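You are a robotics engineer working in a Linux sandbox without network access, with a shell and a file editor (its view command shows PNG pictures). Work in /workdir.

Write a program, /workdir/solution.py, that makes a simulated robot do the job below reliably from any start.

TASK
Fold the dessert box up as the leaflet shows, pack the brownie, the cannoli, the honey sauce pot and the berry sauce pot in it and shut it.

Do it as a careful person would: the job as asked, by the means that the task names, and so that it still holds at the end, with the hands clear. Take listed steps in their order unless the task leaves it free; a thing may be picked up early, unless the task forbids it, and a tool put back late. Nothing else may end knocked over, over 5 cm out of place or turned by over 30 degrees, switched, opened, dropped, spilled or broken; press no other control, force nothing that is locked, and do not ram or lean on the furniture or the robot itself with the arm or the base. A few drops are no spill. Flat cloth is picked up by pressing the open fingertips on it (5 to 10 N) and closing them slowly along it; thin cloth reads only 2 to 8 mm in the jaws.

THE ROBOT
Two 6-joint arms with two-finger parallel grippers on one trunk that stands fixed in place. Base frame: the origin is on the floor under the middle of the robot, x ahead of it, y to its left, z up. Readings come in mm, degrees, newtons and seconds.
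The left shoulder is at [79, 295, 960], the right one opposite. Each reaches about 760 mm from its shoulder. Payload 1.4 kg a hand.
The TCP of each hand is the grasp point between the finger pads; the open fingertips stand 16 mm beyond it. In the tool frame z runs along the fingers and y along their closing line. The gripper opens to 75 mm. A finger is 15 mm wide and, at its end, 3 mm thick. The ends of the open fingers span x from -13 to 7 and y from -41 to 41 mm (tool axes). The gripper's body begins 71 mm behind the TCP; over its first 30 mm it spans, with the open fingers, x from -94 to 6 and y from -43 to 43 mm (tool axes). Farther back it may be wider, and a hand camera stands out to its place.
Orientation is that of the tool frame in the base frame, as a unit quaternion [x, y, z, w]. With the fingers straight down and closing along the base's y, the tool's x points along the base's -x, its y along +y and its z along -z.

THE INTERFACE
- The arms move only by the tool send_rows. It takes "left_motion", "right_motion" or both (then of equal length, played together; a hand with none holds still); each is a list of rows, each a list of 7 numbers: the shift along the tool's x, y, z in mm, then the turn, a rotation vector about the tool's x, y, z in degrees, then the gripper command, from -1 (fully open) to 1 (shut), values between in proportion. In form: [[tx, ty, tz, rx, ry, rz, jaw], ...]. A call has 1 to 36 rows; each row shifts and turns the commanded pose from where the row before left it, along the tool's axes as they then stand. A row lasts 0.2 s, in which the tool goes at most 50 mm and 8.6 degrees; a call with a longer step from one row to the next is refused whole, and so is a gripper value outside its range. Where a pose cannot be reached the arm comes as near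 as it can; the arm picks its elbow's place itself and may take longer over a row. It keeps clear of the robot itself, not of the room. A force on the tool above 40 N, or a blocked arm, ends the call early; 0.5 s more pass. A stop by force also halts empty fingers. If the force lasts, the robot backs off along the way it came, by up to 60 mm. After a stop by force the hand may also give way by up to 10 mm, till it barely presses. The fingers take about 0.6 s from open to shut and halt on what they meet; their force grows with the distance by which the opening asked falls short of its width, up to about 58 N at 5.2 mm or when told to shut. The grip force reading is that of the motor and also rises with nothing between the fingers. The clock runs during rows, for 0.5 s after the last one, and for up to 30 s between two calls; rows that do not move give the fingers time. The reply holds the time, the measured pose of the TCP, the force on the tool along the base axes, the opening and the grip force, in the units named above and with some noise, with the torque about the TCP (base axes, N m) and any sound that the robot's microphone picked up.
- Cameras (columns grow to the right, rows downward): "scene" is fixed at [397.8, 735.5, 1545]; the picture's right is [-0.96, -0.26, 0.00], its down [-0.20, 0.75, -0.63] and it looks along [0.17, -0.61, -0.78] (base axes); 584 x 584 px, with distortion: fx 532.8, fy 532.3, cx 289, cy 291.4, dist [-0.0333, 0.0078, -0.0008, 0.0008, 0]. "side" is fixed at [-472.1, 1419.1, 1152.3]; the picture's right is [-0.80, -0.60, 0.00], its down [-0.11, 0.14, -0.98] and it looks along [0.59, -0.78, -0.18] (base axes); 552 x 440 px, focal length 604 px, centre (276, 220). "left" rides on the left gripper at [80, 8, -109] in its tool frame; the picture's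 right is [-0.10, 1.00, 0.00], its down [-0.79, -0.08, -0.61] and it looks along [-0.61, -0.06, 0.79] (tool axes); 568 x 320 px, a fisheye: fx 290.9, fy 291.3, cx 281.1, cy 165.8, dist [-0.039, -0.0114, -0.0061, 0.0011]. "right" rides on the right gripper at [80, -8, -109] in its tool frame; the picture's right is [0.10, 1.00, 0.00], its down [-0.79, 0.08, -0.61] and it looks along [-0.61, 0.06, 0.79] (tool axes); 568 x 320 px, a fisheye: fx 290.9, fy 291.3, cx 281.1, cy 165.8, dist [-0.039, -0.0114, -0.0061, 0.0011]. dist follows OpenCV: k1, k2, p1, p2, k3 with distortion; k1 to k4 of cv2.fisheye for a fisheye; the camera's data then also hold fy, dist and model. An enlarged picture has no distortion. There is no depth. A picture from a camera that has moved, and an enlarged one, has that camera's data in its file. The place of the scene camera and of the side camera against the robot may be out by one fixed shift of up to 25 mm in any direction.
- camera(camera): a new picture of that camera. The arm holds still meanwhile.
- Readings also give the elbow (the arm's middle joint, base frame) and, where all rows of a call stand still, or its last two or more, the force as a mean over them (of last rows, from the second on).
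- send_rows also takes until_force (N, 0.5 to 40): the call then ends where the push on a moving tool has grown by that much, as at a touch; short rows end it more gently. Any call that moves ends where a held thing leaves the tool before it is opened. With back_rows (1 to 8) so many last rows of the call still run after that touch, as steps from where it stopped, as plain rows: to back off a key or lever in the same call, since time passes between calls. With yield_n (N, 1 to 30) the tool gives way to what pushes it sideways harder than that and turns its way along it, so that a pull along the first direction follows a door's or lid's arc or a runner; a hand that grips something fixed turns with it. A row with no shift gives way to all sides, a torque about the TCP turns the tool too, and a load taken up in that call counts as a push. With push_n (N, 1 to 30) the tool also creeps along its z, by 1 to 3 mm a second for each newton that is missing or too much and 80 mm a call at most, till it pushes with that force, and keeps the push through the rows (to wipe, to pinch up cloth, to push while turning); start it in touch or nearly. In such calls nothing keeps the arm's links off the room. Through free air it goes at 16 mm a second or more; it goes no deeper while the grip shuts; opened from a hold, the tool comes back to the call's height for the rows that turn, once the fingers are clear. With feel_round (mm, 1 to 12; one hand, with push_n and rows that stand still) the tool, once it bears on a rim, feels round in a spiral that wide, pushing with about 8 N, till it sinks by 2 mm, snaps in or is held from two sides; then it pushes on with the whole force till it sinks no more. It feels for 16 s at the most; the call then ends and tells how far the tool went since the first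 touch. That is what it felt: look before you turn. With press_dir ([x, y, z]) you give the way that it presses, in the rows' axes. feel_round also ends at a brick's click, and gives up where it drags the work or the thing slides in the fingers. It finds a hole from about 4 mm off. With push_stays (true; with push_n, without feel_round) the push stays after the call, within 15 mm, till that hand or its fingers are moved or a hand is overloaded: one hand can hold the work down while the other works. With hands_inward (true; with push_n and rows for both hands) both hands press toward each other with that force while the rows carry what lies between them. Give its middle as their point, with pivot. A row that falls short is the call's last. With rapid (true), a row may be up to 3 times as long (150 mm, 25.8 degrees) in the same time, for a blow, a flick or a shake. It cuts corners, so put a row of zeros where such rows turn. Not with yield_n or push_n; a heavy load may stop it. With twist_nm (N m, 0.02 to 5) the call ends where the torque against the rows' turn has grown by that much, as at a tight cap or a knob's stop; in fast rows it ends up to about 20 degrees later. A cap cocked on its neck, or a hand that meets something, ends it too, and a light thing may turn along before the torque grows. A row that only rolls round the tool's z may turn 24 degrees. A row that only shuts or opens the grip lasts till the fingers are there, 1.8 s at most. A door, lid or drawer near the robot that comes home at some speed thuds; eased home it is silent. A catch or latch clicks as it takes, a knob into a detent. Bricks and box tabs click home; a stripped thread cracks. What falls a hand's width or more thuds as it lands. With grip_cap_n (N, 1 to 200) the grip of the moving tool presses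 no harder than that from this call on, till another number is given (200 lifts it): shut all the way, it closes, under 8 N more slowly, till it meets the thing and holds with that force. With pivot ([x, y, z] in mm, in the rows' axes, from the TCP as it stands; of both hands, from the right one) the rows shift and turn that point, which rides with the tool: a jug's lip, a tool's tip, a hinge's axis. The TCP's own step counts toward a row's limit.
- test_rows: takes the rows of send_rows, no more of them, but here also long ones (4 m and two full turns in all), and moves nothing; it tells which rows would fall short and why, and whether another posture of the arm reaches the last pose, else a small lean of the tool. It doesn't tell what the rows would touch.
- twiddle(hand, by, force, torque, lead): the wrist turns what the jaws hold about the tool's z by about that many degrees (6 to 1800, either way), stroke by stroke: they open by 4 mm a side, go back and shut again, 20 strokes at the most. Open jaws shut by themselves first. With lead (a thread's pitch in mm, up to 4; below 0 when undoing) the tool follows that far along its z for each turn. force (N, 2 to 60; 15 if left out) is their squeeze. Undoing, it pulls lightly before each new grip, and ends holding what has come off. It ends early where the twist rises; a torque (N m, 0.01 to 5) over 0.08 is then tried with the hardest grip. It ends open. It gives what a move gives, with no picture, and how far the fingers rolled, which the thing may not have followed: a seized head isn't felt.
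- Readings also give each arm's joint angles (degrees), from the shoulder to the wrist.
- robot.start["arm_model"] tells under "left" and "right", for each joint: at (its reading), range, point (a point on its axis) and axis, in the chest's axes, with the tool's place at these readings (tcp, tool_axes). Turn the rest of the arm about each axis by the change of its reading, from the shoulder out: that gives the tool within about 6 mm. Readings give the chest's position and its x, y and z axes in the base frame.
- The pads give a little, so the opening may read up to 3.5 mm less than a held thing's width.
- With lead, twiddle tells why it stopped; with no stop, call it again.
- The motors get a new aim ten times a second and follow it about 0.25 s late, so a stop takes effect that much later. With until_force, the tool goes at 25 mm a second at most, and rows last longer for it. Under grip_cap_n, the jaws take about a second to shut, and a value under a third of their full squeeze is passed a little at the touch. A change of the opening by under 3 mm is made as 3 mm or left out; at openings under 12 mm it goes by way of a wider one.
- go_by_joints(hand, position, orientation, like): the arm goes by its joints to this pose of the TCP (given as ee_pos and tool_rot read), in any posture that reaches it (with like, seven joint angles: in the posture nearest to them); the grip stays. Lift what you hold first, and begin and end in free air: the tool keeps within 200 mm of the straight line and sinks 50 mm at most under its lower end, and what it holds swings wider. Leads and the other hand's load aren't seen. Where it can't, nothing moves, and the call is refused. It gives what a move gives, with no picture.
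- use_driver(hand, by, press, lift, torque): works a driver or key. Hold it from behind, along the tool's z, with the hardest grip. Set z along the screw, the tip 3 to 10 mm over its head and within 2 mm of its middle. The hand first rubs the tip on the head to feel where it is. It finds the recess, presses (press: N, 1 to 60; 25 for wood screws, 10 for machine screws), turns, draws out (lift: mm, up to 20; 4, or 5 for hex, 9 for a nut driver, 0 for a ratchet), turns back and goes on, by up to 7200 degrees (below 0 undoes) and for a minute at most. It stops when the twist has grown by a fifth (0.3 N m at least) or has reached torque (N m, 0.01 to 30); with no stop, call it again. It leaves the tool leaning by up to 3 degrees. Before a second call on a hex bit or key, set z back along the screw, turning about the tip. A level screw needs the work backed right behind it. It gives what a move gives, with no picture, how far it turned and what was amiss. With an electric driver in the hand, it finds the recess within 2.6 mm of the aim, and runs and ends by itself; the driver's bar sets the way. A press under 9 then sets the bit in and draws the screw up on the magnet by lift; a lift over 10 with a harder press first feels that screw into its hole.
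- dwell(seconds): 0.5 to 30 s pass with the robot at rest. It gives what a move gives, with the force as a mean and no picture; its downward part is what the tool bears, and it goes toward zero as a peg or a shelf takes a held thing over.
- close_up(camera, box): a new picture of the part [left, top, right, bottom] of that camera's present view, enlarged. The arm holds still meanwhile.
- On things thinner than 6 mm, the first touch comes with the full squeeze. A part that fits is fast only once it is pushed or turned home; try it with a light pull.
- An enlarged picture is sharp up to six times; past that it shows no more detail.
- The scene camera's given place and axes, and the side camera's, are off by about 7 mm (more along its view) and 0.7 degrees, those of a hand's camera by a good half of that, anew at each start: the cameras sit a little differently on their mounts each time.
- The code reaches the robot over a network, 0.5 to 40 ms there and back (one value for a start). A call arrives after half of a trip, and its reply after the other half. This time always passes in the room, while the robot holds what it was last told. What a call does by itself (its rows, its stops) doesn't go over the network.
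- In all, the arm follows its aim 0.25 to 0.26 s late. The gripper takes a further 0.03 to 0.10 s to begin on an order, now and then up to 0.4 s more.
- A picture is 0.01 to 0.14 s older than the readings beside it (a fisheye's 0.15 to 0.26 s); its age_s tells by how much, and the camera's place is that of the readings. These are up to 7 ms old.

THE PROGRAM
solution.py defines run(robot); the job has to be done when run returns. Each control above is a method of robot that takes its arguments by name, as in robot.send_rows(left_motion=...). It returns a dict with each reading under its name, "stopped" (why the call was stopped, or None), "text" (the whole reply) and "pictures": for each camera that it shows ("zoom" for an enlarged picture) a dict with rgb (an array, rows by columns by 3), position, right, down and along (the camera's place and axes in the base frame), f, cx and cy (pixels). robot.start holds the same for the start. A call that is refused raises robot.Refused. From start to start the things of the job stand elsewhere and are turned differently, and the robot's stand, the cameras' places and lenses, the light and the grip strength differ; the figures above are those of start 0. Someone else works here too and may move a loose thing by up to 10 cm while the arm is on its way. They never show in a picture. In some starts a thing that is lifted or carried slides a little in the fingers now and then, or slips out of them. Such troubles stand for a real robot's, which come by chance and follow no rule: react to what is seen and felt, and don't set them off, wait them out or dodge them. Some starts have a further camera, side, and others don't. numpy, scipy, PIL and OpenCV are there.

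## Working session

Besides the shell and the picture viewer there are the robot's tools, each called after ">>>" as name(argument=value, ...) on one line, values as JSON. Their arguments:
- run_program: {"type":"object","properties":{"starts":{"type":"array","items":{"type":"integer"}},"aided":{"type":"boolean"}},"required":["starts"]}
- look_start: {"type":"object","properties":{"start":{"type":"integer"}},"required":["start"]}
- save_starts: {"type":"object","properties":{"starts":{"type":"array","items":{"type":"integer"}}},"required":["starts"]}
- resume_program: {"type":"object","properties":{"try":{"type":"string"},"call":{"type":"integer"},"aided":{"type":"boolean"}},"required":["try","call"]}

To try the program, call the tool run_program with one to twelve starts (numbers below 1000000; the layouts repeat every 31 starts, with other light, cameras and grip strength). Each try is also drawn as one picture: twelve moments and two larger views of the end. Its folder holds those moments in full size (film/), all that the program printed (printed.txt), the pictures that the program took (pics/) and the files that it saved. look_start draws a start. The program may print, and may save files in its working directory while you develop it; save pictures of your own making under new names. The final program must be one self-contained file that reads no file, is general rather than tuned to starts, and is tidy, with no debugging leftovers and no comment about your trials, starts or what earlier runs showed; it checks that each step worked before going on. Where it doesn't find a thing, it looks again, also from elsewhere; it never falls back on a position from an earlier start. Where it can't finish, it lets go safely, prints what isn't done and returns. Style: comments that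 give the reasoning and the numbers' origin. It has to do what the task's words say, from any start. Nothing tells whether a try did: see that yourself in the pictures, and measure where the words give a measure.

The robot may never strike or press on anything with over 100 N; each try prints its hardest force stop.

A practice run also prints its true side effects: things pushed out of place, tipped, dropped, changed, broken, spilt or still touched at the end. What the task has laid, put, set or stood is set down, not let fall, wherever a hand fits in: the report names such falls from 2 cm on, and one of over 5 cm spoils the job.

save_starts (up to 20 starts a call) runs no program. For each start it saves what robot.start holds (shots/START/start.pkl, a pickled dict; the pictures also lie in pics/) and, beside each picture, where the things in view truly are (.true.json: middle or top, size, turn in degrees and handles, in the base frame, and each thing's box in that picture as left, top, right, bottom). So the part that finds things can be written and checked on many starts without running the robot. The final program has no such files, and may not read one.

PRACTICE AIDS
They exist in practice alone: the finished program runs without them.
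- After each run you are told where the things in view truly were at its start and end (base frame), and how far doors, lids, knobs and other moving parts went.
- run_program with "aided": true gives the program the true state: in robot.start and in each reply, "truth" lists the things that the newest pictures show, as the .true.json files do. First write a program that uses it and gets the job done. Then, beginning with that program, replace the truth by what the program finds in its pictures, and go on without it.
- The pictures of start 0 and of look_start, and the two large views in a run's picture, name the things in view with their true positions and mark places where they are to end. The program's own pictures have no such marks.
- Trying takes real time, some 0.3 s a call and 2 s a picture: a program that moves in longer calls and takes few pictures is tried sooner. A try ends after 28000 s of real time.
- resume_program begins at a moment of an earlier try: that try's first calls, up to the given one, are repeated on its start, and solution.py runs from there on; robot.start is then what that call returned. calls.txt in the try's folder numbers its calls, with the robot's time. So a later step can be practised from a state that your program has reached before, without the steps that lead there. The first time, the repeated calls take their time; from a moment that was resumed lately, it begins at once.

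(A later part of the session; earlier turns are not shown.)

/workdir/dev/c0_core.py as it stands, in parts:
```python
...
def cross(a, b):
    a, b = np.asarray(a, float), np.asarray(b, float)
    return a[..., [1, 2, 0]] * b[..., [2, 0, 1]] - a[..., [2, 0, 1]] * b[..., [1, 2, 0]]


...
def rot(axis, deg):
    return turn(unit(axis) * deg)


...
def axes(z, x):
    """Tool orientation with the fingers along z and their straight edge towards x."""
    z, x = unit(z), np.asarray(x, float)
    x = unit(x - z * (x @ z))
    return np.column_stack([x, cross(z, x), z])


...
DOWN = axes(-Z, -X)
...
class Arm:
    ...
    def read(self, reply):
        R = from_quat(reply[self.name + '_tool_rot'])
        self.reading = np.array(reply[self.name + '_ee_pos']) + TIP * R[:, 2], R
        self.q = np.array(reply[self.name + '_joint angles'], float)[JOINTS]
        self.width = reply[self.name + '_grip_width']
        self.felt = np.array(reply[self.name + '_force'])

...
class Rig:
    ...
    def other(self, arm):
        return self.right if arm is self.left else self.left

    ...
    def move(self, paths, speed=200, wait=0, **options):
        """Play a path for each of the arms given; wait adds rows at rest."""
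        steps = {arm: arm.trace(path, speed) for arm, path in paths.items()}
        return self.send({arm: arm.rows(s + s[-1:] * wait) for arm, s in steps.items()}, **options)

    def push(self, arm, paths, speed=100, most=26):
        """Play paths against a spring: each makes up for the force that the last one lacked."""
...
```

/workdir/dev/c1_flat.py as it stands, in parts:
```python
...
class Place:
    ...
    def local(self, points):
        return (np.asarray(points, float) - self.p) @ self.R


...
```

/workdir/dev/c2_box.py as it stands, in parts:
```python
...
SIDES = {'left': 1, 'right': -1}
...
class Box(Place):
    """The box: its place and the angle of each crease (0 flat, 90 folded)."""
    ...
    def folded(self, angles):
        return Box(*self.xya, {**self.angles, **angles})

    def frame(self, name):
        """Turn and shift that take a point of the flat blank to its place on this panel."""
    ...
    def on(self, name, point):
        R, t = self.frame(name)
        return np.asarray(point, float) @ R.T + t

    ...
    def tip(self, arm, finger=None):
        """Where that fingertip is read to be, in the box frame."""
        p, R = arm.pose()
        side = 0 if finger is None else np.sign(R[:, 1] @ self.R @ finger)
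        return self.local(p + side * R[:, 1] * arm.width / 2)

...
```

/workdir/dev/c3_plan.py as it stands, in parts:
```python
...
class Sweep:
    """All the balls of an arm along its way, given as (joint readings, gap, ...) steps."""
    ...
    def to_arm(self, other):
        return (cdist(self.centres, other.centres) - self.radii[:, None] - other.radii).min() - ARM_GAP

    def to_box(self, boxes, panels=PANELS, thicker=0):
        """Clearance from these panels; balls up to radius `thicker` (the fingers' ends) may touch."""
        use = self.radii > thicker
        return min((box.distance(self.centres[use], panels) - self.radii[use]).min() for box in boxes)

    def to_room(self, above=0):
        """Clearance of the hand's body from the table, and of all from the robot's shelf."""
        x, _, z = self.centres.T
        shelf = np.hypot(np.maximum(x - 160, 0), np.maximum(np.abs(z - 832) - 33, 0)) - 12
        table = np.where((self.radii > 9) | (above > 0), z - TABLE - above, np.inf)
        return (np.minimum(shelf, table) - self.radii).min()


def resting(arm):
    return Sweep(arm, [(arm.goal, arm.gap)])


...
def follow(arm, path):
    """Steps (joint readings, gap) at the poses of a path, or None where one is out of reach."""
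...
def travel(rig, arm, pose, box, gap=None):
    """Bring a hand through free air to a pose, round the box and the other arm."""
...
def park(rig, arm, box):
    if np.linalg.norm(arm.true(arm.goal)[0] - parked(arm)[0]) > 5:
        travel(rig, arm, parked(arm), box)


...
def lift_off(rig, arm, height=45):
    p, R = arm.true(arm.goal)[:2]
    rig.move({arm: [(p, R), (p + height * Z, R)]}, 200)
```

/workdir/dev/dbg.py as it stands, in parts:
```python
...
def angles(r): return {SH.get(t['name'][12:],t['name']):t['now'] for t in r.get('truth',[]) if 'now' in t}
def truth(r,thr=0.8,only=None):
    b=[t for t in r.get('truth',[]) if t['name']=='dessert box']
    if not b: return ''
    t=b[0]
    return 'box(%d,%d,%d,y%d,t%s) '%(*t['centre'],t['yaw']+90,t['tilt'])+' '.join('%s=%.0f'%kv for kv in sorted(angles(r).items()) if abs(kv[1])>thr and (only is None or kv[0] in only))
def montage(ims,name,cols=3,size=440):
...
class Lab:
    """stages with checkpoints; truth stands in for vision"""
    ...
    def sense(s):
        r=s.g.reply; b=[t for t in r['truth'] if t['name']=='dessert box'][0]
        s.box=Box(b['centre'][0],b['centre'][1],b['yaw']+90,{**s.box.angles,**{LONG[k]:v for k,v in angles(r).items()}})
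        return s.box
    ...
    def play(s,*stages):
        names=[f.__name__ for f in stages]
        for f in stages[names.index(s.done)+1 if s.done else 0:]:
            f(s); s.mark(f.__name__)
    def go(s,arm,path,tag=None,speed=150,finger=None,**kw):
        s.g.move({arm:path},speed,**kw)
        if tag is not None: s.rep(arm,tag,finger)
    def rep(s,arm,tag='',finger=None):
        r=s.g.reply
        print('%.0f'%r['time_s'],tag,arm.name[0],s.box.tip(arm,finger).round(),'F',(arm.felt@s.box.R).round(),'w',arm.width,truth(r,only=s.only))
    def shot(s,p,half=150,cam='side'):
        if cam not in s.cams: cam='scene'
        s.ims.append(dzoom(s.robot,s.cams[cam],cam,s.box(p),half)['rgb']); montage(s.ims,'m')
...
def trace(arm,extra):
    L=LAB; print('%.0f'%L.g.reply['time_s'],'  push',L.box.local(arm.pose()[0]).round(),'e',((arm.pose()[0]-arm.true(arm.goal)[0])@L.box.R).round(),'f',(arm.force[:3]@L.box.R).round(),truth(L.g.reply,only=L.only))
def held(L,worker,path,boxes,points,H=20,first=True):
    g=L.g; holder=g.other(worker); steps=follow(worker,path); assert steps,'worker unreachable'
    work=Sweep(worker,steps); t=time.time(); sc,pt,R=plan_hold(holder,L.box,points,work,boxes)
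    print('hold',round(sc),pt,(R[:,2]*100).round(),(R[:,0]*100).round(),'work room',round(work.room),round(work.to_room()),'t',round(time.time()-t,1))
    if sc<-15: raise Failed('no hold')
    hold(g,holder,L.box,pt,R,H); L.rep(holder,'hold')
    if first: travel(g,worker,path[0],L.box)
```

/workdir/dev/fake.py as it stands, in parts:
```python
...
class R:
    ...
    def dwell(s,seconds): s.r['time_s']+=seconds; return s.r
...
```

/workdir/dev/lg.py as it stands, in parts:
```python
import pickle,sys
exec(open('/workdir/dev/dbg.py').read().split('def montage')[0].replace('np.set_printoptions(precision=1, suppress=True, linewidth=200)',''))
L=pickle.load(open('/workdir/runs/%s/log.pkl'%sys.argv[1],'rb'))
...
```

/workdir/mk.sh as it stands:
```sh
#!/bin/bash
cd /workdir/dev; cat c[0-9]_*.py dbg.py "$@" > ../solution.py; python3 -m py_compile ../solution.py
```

```bash
cd /workdir
cat > dev/x_tools.py <<'E'
def pick(arm,paths,other=None,boxes=None,panels=None,floor=-30):
    best=-np.inf,None
    for k,(price,path) in enumerate(paths):
        if 20-price<=best[0]: continue
        steps=follow(arm,path)
        if steps:
            sw=Sweep(arm,steps); parts=[2*(sw.room-6),sw.to_room()-5,sw.to_arm(other) if other else 99,sw.to_box(boxes,panels,4)+10 if boxes else 99]; sc=min(20,*parts)-price
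            if sc>best[0]: best=sc,k,np.round(parts)
    print('pick',*best); assert best[1] is not None and best[0]>floor,'unreachable'
    return best[1]
def tool(out,tilt,side=1,aside=0,along=0):
    """fingers point inward (against out) by tilt, closing in that plane"""
    ax=cross(Z,out); return rot(Z,aside)@rot(ax,tilt)@rot(out,along)@axes(-Z,side*ax)
def real(): return 'FAKE' not in globals()
def carry(L,arm,to,y=40):
    g=L.g; b=L.box; lean=b.angles['front']-90
    def path(R,b): 
        pt=np.array([-64,y,1.4])+rot(Y,lean)@[0,0,25]
        return [b.pose(pt-70*R[:,2],R,36),b.pose(pt,R,36)]+[Box(*(b.xya+t*(np.array(to)-b.xya))).pose(pt,R,3,jaw=0) for t in np.linspace(0,1,9)]
    opts=[(abs(a)/10,tool(-X,-lean,s,0,a)) for s in (1,-1) for a in (0,-15,15,-30,30)]
    R=opts[pick(arm,[(c,path(R,b)) for c,R in opts])][1]; P=path(R,b)
    park(g,g.other(arm),b); travel(g,arm,P[0],b); g.move({arm:P[1:2]},120); g.move({arm:P[2:3]},60,grip_cap_n=30,wait=3); L.rep(arm,'pinch')
    L.go(arm,P[3:],'drag',90,wait=1); p=P[-1][0]; R=P[-1][1]
    g.move({arm:[(p-2*R[:,2],R,36),(p-4*R[:,2],R,36),(p-6*R[:,2],R,36),(p-75*R[:,2],R,36)]},150); L.box=Box(*to,b.angles); L.sense()
E
cat > dev/e13.py <<'E'
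def over(L):
    L.box=Box(404,150,75,{**L.box.angles,'front':79,'back':68})
def move2(L):
    L.only=['F','B']; carry(L,L.g.left,(386,152,0))
def ear_path(b,name,wall,o):
    s=SIDES[name]; e=1 if wall=='back' else -1; key='%s %s ear'%(name,wall)
    def pose(a,f,out=0):
        st=b.folded({key:a,wall:b.angles[wall]+np.interp(a,[0,25,90,125],[0,8,0,-4])})
        p=b.local(st.on(key,[e*95,s*143,-3-out]))
        back=np.interp(a,[0,125],[8,-20]) if e>0 else np.interp(a,[0,125],[-25,-15])
        R=rot(Y,back+o[2])@rot(-s*X,np.interp(a,[0,125],[o[1],32]))@rot(Z,s*o[0])@DOWN
        return b.pose(p,R,0,None,b.R.T@st.frame(key)[0]@[0,0,f])
    p=pose(0,0,22); return [(p[0]-45*p[1][:,2],*p[1:]),p,pose(0,0),pose(25,2),pose(55,2.5),pose(85,3),pose(110,3),pose(130,3.5),pose(100,1),pose(70,0),pose(60,0,25)]
def ears(L,name):
    g=L.g; b=L.box; arm=getattr(g,name); L.only=['F','B',name[0]+'fe',name[0]+'be',name[0]+'w','lid']; s=SIDES[name]; P=[]
    for wall in ('front','back'):
        opts=[(abs(r)/30+abs(t-40)/5+abs(k)/3,(r,t,k)) for r in (0,-30,30,-60) for t in (40,30,50) for k in (0,-12)]
        o=opts[pick(arm,[(c,ear_path(b,name,wall,o)[:8]) for c,o in opts],None,[b],['lid','back',name+' wing'])][1]; print(o); P.append(ear_path(b,name,wall,o))
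    held(L,arm,P[0][2:8]+P[1][2:8],[b],[(0,-s*y) for y in (20,40,60)],15,first=False)
    for p,wall in zip(P,('front','back')):
        travel(g,arm,p[0],L.box); g.move({arm:p[1:3]},150); L.go(arm,p[3:5],'55',100); L.go(arm,p[5:8],'130',100)
        g.reply=L.robot.dwell(seconds=5); L.rep(arm,'5s'); L.shot([0,s*100,40],130)
        L.go(arm,p[8:],'off',200); L.box.angles['%s %s ear'%(name,wall)]=65; L.sense()
def lears(L): ears(L,'left')
def run(robot):
    Lab(robot).play(over,move2,lears)
E
sed -i 's/dbg.py "\$@"/dbg.py x_tools.py "$@"/' mk.sh; ./mk.sh e13.py; python3 dev/fake.py 21 v | grep -v ' box(' | cut -c1-110
```

```text
pick 20.0 5 [40. 53. 99. 99.]
pick 9.481278092590173 18 [ 11.  21.  99. 111.]
(-60, 40, 0)
pick 15.0 13 [26. 32. 99. 23.]
(30, 40, -12)
hold 24 [  0.  -20.    2.8] [ 28.  37. -88.] [-94.  -7. -33.] work room 26 42 t 0.2
fake ok 21 51 s 20 calls
```

>>> resume_program(try="031_start21", call=67, aided=true)

```text
start 21: the program ran to its end; ended at 185 s after 24 calls; force stops 0; side effects: dessert box is still touched; picture: runs/032_start21/film.png
truly, at the start (base frame, mm): dessert box middle [386.0, 152.0, 741.0], turned -87.0 degrees; brownie middle [471.0, -182.0, 762.0], turned -103.0 degrees; dessert box inside top [390.0, 152.0, 743.0], turned -87.0 degrees; cannoli middle [546.0, -178.0, 763.0], turned -91.0 degrees; honey sauce pot middle [399.0, -141.0, 762.0], turned -95.0 degrees; berry sauce pot middle [329.0, -190.0, 762.0], turned -95.0 degrees; dessert box front wall middle [290.0, 147.0, 741.0], turned to 0.0 degrees (shut 90.0, open 0.0); dessert box right front ear middle [297.0, 19.0, 741.0], turned to -0.0 degrees (shut 90.0, open 0.0); dessert box right outer wall middle [392.0, 16.0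, 741.0], turned to 0.0 degrees (shut 90.0, open 0.0); dessert box left front ear middle [284.0, 276.0, 741.0], turned to -0.0 degrees (shut 90.0, open 0.0); dessert box left outer wall middle [379.0, 288.0, 741.0], turned to 0.0 degrees (shut 90.0, open 0.0); dessert box right wall top middle [394.0, -20.0, 741.0], turned to 0.0 degrees (shut 90.0, open 0.0); dessert box back wall middle [482.0, 157.0, 741.0], turned to -0.0 degrees (shut 90.0, open 0.0); dessert box left wall top middle [378.0, 324.0, 741.0], turned to 0.0 degrees (shut 90.0, open 0.0); dessert box right inner wall middle [396.0, -55.0, 741.0], turned to 0.0 degrees (shut 90.0, open 0.0); dessert box right back ear middle [487.0, 28.0, 741.0], turned to 0.0 degrees (shut 90.0, open 0.0)
truly, at the end (base frame, mm): dessert box middle [387.0, 150.0, 741.0], turned -89.0 degrees; brownie middle [471.0, -182.0, 762.0], turned -103.0 degrees; dessert box inside top [391.0, 150.0, 743.0], turned -89.0 degrees; cannoli middle [546.0, -179.0, 763.0], turned -91.0 degrees; honey sauce pot middle [399.0, -141.0, 762.0], turned -95.0 degrees; berry sauce pot middle [329.0, -191.0, 762.0], turned -95.0 degrees; dessert box left back ear middle [442.0, 258.0, 783.0], turned to 77.3 degrees (shut 90.0, open 0.0); dessert box left wall top middle [383.0, 322.0, 742.0], turned to -0.0 degrees (shut 90.0, open 0.0); dessert box left outer wall middle [384.0, 286.0, 742.0], turned to 0.0 degrees (shut 90.0, open 0.0); dessert box front wall middle [312.0, 148.0, 772.0], turned to 69.5 degrees (shut 90.0, open 0.0); dessert box back wall middle [469.0, 152.0, 769.0], turned to 56.2 degrees (shut 90.0, open 0.0); dessert box left inner wall middle [382.0, 357.0, 742.0], turned to -0.0 degrees (shut 90.0, open 0.0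); dessert box left lid wing middle [519.0, 270.0, 848.0], turned to 0.0 degrees (shut 90.0, open 0.0); dessert box right outer wall middle [390.0, 14.0, 742.0], turned to 0.3 degrees (shut 90.0, open 0.0); dessert box left front ear middle [336.0, 251.0, 781.0], turned to 85.8 degrees (shut 90.0, open 0.0); dessert box right front ear middle [314.0, 20.0, 771.0], turned to -1.2 degrees (shut 90.0, open 0.0)
truly, parts that move: dessert box front wall turns from 90 (shut) to 0 (open) degrees: 0 at the start, 0 to 134.8 on the way, 69.5 at the end; dessert box right front ear turns from 90 (shut) to 0 (open) degrees: -0 at the start, -1.2 to -0 on the way, -1.2 at the end; dessert box right outer wall turns from 90 (shut) to 0 (open) degrees: 0 at the start, 0 to 0.3 on the way, 0.3 at the end; dessert box left front ear turns from 90 (shut) to 0 (open) degrees: -0 at the start, -1.2 to 147.7 on the way, 85.8 at the end; dessert box left outer wall turns from 90 (shut) to 0 (open) degrees: 0 at the start, 0 to 0.2 on the way, 0 at the end; dessert box right wall top turns from 90 (shut) to 0 (open) degrees: 0 at the start, 0 to 0 on the way, 0 at the end; dessert box back wall turns from 90 (shut) to 0 (open) degrees: -0 at the start, -0 to 129.2 on the way, 56.2 at the end; dessert box left wall top turns from 90 (shut) to 0 (open) degrees: 0 at the start, 0 to 0 on the way, -0 at the end
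pick 20.0 5 [46. 54. 99. 99.]
138 pinch l [-67.  42.  24.] F [-2. -2.  6.] w 2.4 box(404,149,741,y75,t0) B=67 F=78
142 drag l [18. 95. 27.] F [-3. -4. -2.] w 2.4 box(387,150,743,y2,t1) B=67 F=78
## move2: call 73 t 143.7 box(387,150,741,y1,t0) B=66 F=78 lfe=-1 rfe=-1
pick 3.8959690398454825 18 [  6.  16.  99. 114.]
(-60, 40, 0)
pick 15.0 13 [41. 31. 99. 26.]
(30, 40, -12)
hold 24 [  0.  -20.    2.8] [ 16.  20. -97.] [-98. -10. -18.] work room 23 42 t 0.3
155 hold r [  2. -22.  -1.] F [-4. -4. 17.] w 0.0 box(387,150,741,y1,t0) B=66 F=78 lfe=-1
162 55 l [-31. 123.  37.] F [-5.  1.  3.] w 0.0 box(387,150,741,y1,t0) B=66 F=88 lfe=66
163 130 l [-48.  63.  42.] F [ 6.  2. -2.] w 0.0 box(387,150,741,y1,t0) B=66 F=72 lfe=148
169 5s l [-48.  63.  42.] F [ 6.  2. -2.] w 0.0 box(387,150,741,y1,t0) B=66 F=70 lfe=148
170 off l [-48. 147.  31.] F [-1. -2.  2.] w 0.0 box(387,150,741,y1,t0) B=66 F=70 lfe=86
177 55 l [ 28. 122.  40.] F [ 4.  3. -2.] w 0.0 box(387,150,741,y1,t0) B=74 F=70 lbe=73 lfe=86
178 130 l [43. 68. 48.] F [ 5.  4. -3.] w 0.0 box(387,150,741,y1,t0) B=60 F=70 lbe=132 lfe=86
184 5s l [43. 68. 48.] F [ 5.  4. -3.] w 0.0 box(387,150,741,y1,t0) B=56 F=70 lbe=133 lfe=86
185 off l [ 62. 149.  35.] F [-4. -1.  1.] w 0.0 box(387,150,741,y1,t0) B=56 F=70 lbe=77 lfe=86
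## lears: call 91 t 185.0 box(387,150,741,y1,t0) B=56 F=70 lbe=77 lfe=86 rfe=-1
```

```bash
cd /workdir
cat > dev/e14.py <<'E'
def lears(L):
    L.box=Box(387,150,1,{**L.box.angles,'front':70,'back':56,'left front ear':86,'left back ear':77})
def curl(L,name):
    g=L.g; b=L.sense(); s=SIDES[name]; arm=getattr(g,name); c=name[0]; L.only=['F','B',c+'O',c+'T',c+'I']; u=s*Y
    def state(a): return b.folded({name+' outer':np.interp(a,[0,15,90],[0,6,4]),name+' top':a/2,name+' inner':a/2})
    def pose(R,a,C=8,out=0,up=0,down=0):
        f=state(a); p=b.local(f.on(name+' inner',[0,s*239.4,1]))+out*u+up*Z
        return b.pose(p,R,60,u,b.R.T@f.frame(name+' inner')[0]@[0,-s*C,min(2,a/8)]-down*Z)
    opts=[(abs(a)/10,tool(u,10,k,0,a)) for k in (1,-1) for a in (0,-15,15,-25,25)]
    R=opts[pick(arm,[(c,[pose(R,0,0,12,45)]+[pose(R,a) for a in (0,45,90)]) for c,R in opts],None,[b],['lid',name+' wing'])][1]
    if not g.other(arm).force.any() or not real(): held(L,arm,[pose(R,0),pose(R,90),b.pose([0,s*80,40],tool(u,0,s,0,s*20),55)],[b],[(0,-s*y) for y in (20,40,60)],20,first=False)
    travel(g,arm,pose(R,0,0,14,45),b)
    g.move({arm:[pose(R,0,0,14,12)]},120); L.rep(arm,'above',u)
    L.go(arm,[pose(R,0,0,12),pose(R,0,0,12,down=3)],None,35,u)
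    L.go(arm,[pose(R,0,0,0,down=3),pose(R,0,8,down=2)],'in',40,u)
    for a,C in ((15,8),(35,7.5),(60,7),(90,6)):
        L.go(arm,[pose(R,a-10,C),pose(R,a,C)],'lift%d'%a,100,u)
    g.reply=L.robot.dwell(seconds=4); L.rep(arm,'4s',u)
    L.go(arm,[pose(R,70,0),pose(R,50,0,15,5),pose(R,50,0,25,40)],'off',200,u); L.box=b.folded({name+' top':25,name+' inner':25}); L.sense()
    if real() and L.box.angles[name+' top']+L.box.angles[name+' inner']<20: raise SystemExit
def rollover(L,name):
    g=L.g; b=L.sense(); s=SIDES[name]; arm=getattr(g,name); c=name[0]; L.only=['F','B',c+'O',c+'T',c+'I',c+'fe',c+'be']; u=s*Y; x=-5; ax=cross(u,Z)
    def parts(o):
        def at(y,z,tilt=48,gap=0,f=(0,0),jaw=None): return b.pose([x,s*y,z],tool(u,tilt,o[0],0,o[1]),gap,u,[0,s*f[0],f[1]],jaw)
        def arc(a,gap=0):
            p=np.array([x,s*103,1.4])+rot(ax,a)@[0,s*np.interp(a,[20,70],[67,48]),-2]
            return b.pose(p,tool(u,48,o[0],0,o[1]),gap,u,rot(ax,a)@[0,-s*np.interp(a,[0,40,80],[9,6,0]),np.interp(a,[0,14,60],[0,4,6])])
        return [[at(250,40)],[at(225,18),at(190,16)],[at(185,3),at(185,3,f=(0,-1)),at(173,3,f=(-3,-1)),at(173,3,f=(-9,-1))],[arc(8),arc(16),arc(28),arc(40)],[arc(55),arc(70,20),arc(85,50),arc(90,68)],
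                [at(105,47,30,64,(-6,0))],[at(105,47,12,57,(-6,-2))],[at(105,44,0,52,(-6,-4))],[at(105,28,0,42,(-6,-4))],[at(105,18,0,25,(-5,-2))],[at(105,18,0,9,(-4,0),0)],[at(112,25,0,30),at(112,100,0,30)]]
    opts=[(abs(abs(a)-20)/10,(k,a)) for k in (1,-1) for a in (20,-20,30,-30,10,-10)]
    o=opts[pick(arm,[(c,[p[-1] for p in parts(o)]) for c,o in opts],resting(g.other(arm)),[b.folded({'back':88})],['lid',name+' wing'])][1]; P=parts(o); print(o)
    travel(g,arm,P[0][0],b)
    for k in range(1,12):
        L.go(arm,P[k],'s%d'%k,[0,150,35,70,70,70,70,70,70,70,70,150][k],u,grip_cap_n=25,wait=3 if k==10 else 0)
        if k in (4,7,10,11): L.shot([0,s*100,40],130,'scene')
        if k==3 and real() and L.sense().angles[name+' outer']<15: L.shot([0,s*150,30],100); raise SystemExit
def lcurl(L): curl(L,'left')
def lroll(L): rollover(L,'left')
def run(robot):
    Lab(robot).play(lears,lcurl,lroll)
E
./mk.sh e14.py; python3 dev/fake.py 21 v | grep -v ' box(' | cut -c1-110
```

```text
pick 20.0 0 [66. 48. 99. 56.]
hold 24 [  0.  -20.    2.8] [ 29.  37. -88.] [-78.  62.  -0.] work room 18 53 t 0.2
pick 15.12978280802097 1 [62. 19. 30. 15.]
(1, -20)
fake ok 21 40 s 25 calls
```

>>> resume_program(try="032_start21", call=91, aided=true)

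```text
start 21: the program crashed; ended at 215 s after 19 calls; force stops 0; side effects: dessert box is still touched; dessert box left side is still touched; dessert box left inner is still touched; picture: runs/033_start21/film.png
truly, at the start (base frame, mm): dessert box middle [386.0, 152.0, 741.0], turned -87.0 degrees; brownie middle [471.0, -182.0, 762.0], turned -103.0 degrees; dessert box inside top [390.0, 152.0, 743.0], turned -87.0 degrees; cannoli middle [546.0, -178.0, 763.0], turned -91.0 degrees; honey sauce pot middle [399.0, -141.0, 762.0], turned -95.0 degrees; berry sauce pot middle [329.0, -190.0, 762.0], turned -95.0 degrees; dessert box front wall middle [290.0, 147.0, 741.0], turned to 0.0 degrees (shut 90.0, open 0.0); dessert box right front ear middle [297.0, 19.0, 741.0], turned to -0.0 degrees (shut 90.0, open 0.0); dessert box right outer wall middle [392.0, 16.0, 741.0], turned to 0.0 degrees (shut 90.0, open 0.0); dessert box left front ear middle [284.0, 276.0, 741.0], turned to -0.0 degrees (shut 90.0, open 0.0); dessert box left outer wall middle [379.0, 288.0, 741.0], turned to 0.0 degrees (shut 90.0, open 0.0); dessert box right wall top middle [394.0, -20.0, 741.0], turned to 0.0 degrees (shut 90.0, open 0.0); dessert box back wall middle [482.0, 157.0, 741.0], turned to -0.0 degrees (shut 90.0, open 0.0); dessert box left wall top middle [378.0, 324.0, 741.0], turned to 0.0 degrees (shut 90.0, open 0.0); dessert box right inner wall middle [396.0, -55.0, 741.0], turned to 0.0 degrees (shut 90.0, open 0.0); dessert box right back ear middle [487.0, 28.0, 741.0], turned to 0.0 degrees (shut 90.0, open 0.0)
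truly, at the end (base frame, mm): dessert box middle [387.0, 150.0, 741.0], turned -88.0 degrees; brownie middle [471.0, -183.0, 762.0], turned -103.0 degrees; dessert box inside top [391.0, 150.0, 743.0], turned -88.0 degrees; cannoli middle [546.0, -179.0, 763.0], turned -91.0 degrees; honey sauce pot middle [399.0, -142.0, 762.0], turned -95.0 degrees; berry sauce pot middle [330.0, -191.0, 762.0], turned -95.0 degrees; dessert box left wall top middle [385.0, 218.0, 799.0], turned to 51.9 degrees (shut 90.0, open 0.0); dessert box left inner wall middle [386.0, 183.0, 798.0], turned to 12.8 degrees (shut 90.0, open 0.0); dessert box left outer wall middle [384.0, 237.0, 770.0], turned to 118.8 degrees (shut 90.0, open 0.0); dessert box left front ear middle [309.0, 221.0, 772.0], turned to 157.9 degrees (shut 90.0, open 0.0); dessert box front wall middle [302.0, 147.0, 766.0], turned to 49.8 degrees (shut 90.0, open 0.0); dessert box back wall middle [472.0, 152.0, 766.0], turned to 48.0 degrees (shut 90.0, open 0.0); dessert box left back ear middle [460.0, 226.0, 773.0], turned to 153.7 degrees (shut 90.0, open 0.0); dessert box right outer wall middle [391.0, 14.0, 742.0], turned to 0.2 degrees (shut 90.0, open 0.0); dessert box right front ear middle [306.0, 18.0, 765.0], turned to -1.2 degrees (shut 90.0, open 0.0); dessert box right back ear middle [475.0, 23.0, 765.0], turned to 0.5 degrees (shut 90.0, open 0.0)
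truly, parts that move: dessert box front wall turns from 90 (shut) to 0 (open) degrees: 0 at the start, 0 to 88.4 on the way, 49.8 at the end; dessert box right front ear turns from 90 (shut) to 0 (open) degrees: -0 at the start, -1.2 to -0 on the way, -1.2 at the end; dessert box right outer wall turns from 90 (shut) to 0 (open) degrees: 0 at the start, 0 to 0.3 on the way, 0.2 at the end; dessert box left front ear turns from 90 (shut) to 0 (open) degrees: -0 at the start, -1.2 to 157.9 on the way, 157.9 at the end; dessert box left outer wall turns from 90 (shut) to 0 (open) degrees: 0 at the start, 0 to 118.8 on the way, 118.8 at the end; dessert box right wall top turns from 90 (shut) to 0 (open) degrees: 0 at the start, 0 to 0 on the way, 0 at the end; dessert box back wall turns from 90 (shut) to 0 (open) degrees: -0 at the start, -0 to 74.1 on the way, 48 at the end; dessert box left wall top turns from 90 (shut) to 0 (open) degrees: 0 at the start, 0 to 51.9 on the way, 51.9 at the end
pick 20.0 0 [73. 48. 99. 55.]
188 above l [ -5. 251.   9.] F [2. 2. 2.] w 59.9 box(387,150,741,y1,t0) B=56 F=70
191 in l [ -1. 240.   0.] F [ 5. 10. -0.] w 60.5 box(387,150,741,y1,t0) B=56 F=70
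192 lift15 l [ -2. 233.  32.] F [-0.  7. -3.] w 60.5 box(387,150,741,y1,t0) B=56 F=70 lI=11 lO=3 lT=11
193 lift35 l [ -2. 222.  49.] F [ 0.  6. -2.] w 60.2 box(387,150,741,y1,t0) B=56 F=70 lI=16 lO=3 lT=23
194 lift60 l [ -1. 197.  64.] F [-0.  4. -1.] w 60.1 box(387,150,741,y1,t0) B=56 F=70 lI=16 lT=52
195 lift90 l [ -3. 163.  67.] F [ 6.  1. -0.] w 59.9 box(387,150,741,y1,t0) B=56 F=70 lI=1 lT=27
200 4s l [ -3. 163.  67.] F [ 6.  1. -0.] w 59.9 box(387,150,741,y1,t0) B=56 F=70 lI=1 lT=27
201 off l [  1. 230. 104.] F [-1. -1. -3.] w 59.9 box(387,150,741,y1,t0) B=56 F=70 lI=1 lT=27
## lcurl: call 101 t 201.3 box(387,150,741,y1,t0) B=56 F=70 lI=1 lT=27 lbe=77 lfe=86 rfe=-1
pick 2.1671574464000543 3 [45. 16.  3. 36.]
(1, -30)
205 s1 l [  1. 194.  20.] F [ 3.  5. -2.] w 0.0 box(386,150,741,y2,t0) B=56 F=70 lI=8 lO=2 lT=43 lbe=77 lfe=86
207 s2 l [-12. 169.   2.] F [ 1. 12. -1.] w 0.0 box(386,150,741,y2,t0) B=56 F=70 lI=9 lO=6 lT=48 lbe=77 lfe=86
209 s3 l [-10. 142.  47.] F [ 2. 11.  3.] w 0.0 box(386,150,741,y2,t0) B=56 F=70 lI=-3 lO=54 lT=8 lbe=77 lfe=86
211 s4 l [-8. 95. 55.] F [ 4.  9. -2.] w 67.9 box(387,150,741,y2,t0) B=58 F=68 lI=7 lO=102 lT=26 lbe=114 lfe=132
212 s5 l [-2. 88. 58.] F [3. 6. 1.] w 64.1 box(387,150,741,y2,t0) B=55 F=64 lI=8 lO=108 lT=33 lbe=132 lfe=149
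213 s6 l [ 1. 82. 51.] F [-5.  5.  6.] w 57.5 box(387,150,741,y2,t0) B=52 F=54 lI=11 lO=116 lT=44 lbe=154 lfe=157
  !! 215.1 left hand out of reach, approached as far as the arm can: row 3 (row 3: the arm would meet the other arm; short by 5.0 mm and 4.0 degrees)
stop
```

```bash
cd /workdir
cat > dev/e14.py <<'E'
def lears(L):
    L.box=Box(387,150,1,{**L.box.angles,'front':70,'back':56,'left front ear':86,'left back ear':77})
def roll_parts(b,s,o,x=-5):
    u=s*Y; ax=cross(u,Z)
    def at(y,z,tilt=48,gap=0,f=(0,0),jaw=None): return b.pose([x,s*y,z],tool(u,tilt,o[0],0,o[1]),gap,u,[0,s*f[0],f[1]],jaw)
    def arc(a,gap=0):
        p=np.array([x,s*103,1.4])+rot(ax,a)@[0,s*np.interp(a,[20,70],[67,46]),-2]
        return b.pose(p,tool(u,48,o[0],0,o[1]),gap,u,rot(ax,a)@[0,-s*np.interp(a,[0,30,60],[8,5,0]),np.interp(a,[0,14,60],[0,3.5,3.5])])
    return [[at(250,40)],[at(225,18),at(190,16)],[at(185,3),at(185,3,f=(0,-1)),at(173,3,f=(-3,-1)),at(173,3,f=(-8,-1))],[arc(8),arc(16),arc(28),arc(40)],[arc(52),arc(65,20)],[arc(78,45),arc(85,68)],
            [at(106,47,30,64,(-3.5,0))],[at(106,47,14,58,(-3.5,-1))],[at(106,46,0,54,(-3.5,-2))],[at(106,35,0,48,(-3.5,-2))],[at(106,25,0,38,(-3.5,-2))],[at(106,20,0,22,(-3,-1))],[at(105,20,0,9,(-2,0),0)],[at(112,25,0,30),at(112,100,0,30)]]
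def roll_plan(L,name,other=None):
    b=L.box; s=SIDES[name]; arm=getattr(L.g,name)
    opts=[(abs(abs(a)-20)/10,(k,a)) for k in (1,-1) for a in (20,-20,30,-30,10,-10)]
    o=opts[pick(arm,[(c,[p[-1] for p in roll_parts(b,s,o)]) for c,o in opts],other,[b.folded({'back':88})],['lid',name+' wing'])][1]; print(o); return roll_parts(b,s,o)
def curl(L,name):
    g=L.g; b=L.sense(); s=SIDES[name]; arm=getattr(g,name); c=name[0]; L.only=['F','B',c+'O',c+'T',c+'I']; u=s*Y
    def state(a): return b.folded({name+' outer':min(3,a/5),name+' top':a-min(a/2,16),name+' inner':min(a/2,16)})
    def pose(R,a,C=8,out=0,up=0,down=0):
        f=state(a); p=b.local(f.on(name+' inner',[0,s*239.4,1]))+out*u+up*Z
        return b.pose(p,R,60,u,b.R.T@f.frame(name+' inner')[0]@[0,-s*C,min(1.2,a/12)]-down*Z)
    opts=[(abs(a)/10,tool(u,10,k,0,a)) for k in (1,-1) for a in (0,-15,15,-25,25)]
    R=opts[pick(arm,[(c,[pose(R,0,0,12,45)]+[pose(R,a) for a in (0,45,90)]) for c,R in opts],None,[b],['lid',name+' wing'])][1]
    h=g.other(arm)
    if h.force.any(): lift_off(g,h,30); b=L.sense()
    held(L,arm,[pose(R,0),pose(R,60)]+[p[-1] for p in roll_plan(L,name)],[b],[(0,-s*y) for y in (25,40,55)],20,first=False); b=L.sense()
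    travel(g,arm,pose(R,0,0,14,45),b)
    g.move({arm:[pose(R,0,0,14,12)]},120)
    L.go(arm,[pose(R,0,0,12),pose(R,0,0,12,down=3)],None,35,u)
    L.go(arm,[pose(R,0,0,0,down=3),pose(R,0,8,down=2)],'in',40,u)
    L.go(arm,[pose(R,a,C) for a,C in ((7,8),(15,8),(25,8),(35,7.5),(47,7),(60,7))],'lift',70,u)
    g.reply=L.robot.dwell(seconds=3); L.rep(arm,'3s',u)
    L.go(arm,[pose(R,45,0),pose(R,30,0,15,5),pose(R,30,0,25,30)],'off',200,u); L.box=b.folded({name+' top':25}); L.sense()
    if real() and L.box.angles[name+' top']+L.box.angles[name+' inner']<15: raise SystemExit
def rollover(L,name):
    g=L.g; b=L.sense(); s=SIDES[name]; arm=getattr(g,name); c=name[0]; L.only=['F','B',c+'O',c+'T',c+'I',c+'fe',c+'be']; u=s*Y
    P=roll_plan(L,name,resting(g.other(arm)))
    travel(g,arm,P[0][0],b)
    for k in (1,2,3): L.go(arm,P[k],'s%d'%k if k==3 else None,[0,150,35,70][k],u,grip_cap_n=25)
    if real() and L.sense().angles[name+' outer']<15: L.shot([0,s*150,30],100); raise SystemExit
    L.finger=u; g.push(arm,P[4:13],70); g.reply=L.robot.dwell(seconds=1); L.rep(arm,'end',u); L.shot([0,s*100,40],110,'scene')
    L.go(arm,P[13],'off',150,u); L.shot([0,s*100,40],110,'scene')
def lcurl(L): curl(L,'left')
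def lroll(L): rollover(L,'left')
def run(robot):
    Lab(robot).play(lears,lcurl,lroll)
E
python3 - <<'E'
s=open('/workdir/dev/dbg.py').read()
s=s.replace("'  push',L.box.local(arm.pose()[0]).round(),","'  push',L.box.tip(arm,getattr(L,'finger',None)).round(),'w%.0f'%arm.width,")
s=s.replace("return 'box(%d,%d,%d,y%d,t%s) '%(*t['centre'],t['yaw']+90,t['tilt'])+","global _LB; cur='box(%d,%d,%d,y%d,t%s) '%(*t['centre'],t['yaw']+90,t['tilt']); out='' if cur==globals().get('_LB') and only else cur; _LB=cur\n    return out+")
open('/workdir/dev/dbg.py','w').write(s)
E
./mk.sh e14.py; python3 dev/fake.py 21 v | grep -v ' F \[' | cut -c1-110
```

```text
pick 20.0 0 [66. 48. 99. 56.]
pick 15.19962764807855 1 [62. 19. 99. 15.]
(1, -20)
hold 24 [  0.  -25.    2.8] [ 29.  37. -88.] [-78.  62.  -0.] work room 37 24 t 0.3
pick 15.19962764807855 1 [62. 19. 34. 15.]
(1, -20)
fake ok 21 38 s 24 calls
```

```bash
cd /workdir; ls dev; wc -l dev/*.py
```

```text
an1.py
an2.py
an3.py
an4.py
an5.py
an6.py
an7.py
base.py
c0_core.py
c1_flat.py
c2_box.py
c3_plan.py
cal14.pkl
cal17.pkl
cal19.pkl
cal21.pkl
cal25.pkl
ck
dbg.py
e1.py
e10.py
e11.py
e12.py
e13.py
e14.py
e2.py
e3.py
e4.py
e5.py
e6.py
e7.py
e8.py
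e9.py
env.py
fake.py
fit19.pkl
fit25.pkl
kin.py
lg.py
lock
rect.py
x_tools.py
   22 dev/an1.py
   60 dev/an2.py
   41 dev/an3.py
   27 dev/an4.py
   16 dev/an5.py
   10 dev/an6.py
   23 dev/an7.py
   86 dev/base.py
  400 dev/c0_core.py
  130 dev/c1_flat.py
   78 dev/c2_box.py
  147 dev/c3_plan.py
   94 dev/dbg.py
   20 dev/e1.py
   36 dev/e10.py
   67 dev/e11.py
   79 dev/e12.py
   26 dev/e13.py
   45 dev/e14.py
   21 dev/e2.py
   17 dev/e3.py
   51 dev/e4.py
   34 dev/e5.py
   25 dev/e6.py
   23 dev/e7.py
   34 dev/e8.py
   38 dev/e9.py
   22 dev/env.py
   37 dev/fake.py
   31 dev/kin.py
    6 dev/lg.py
   14 dev/rect.py
   24 dev/x_tools.py
 1784 total
```

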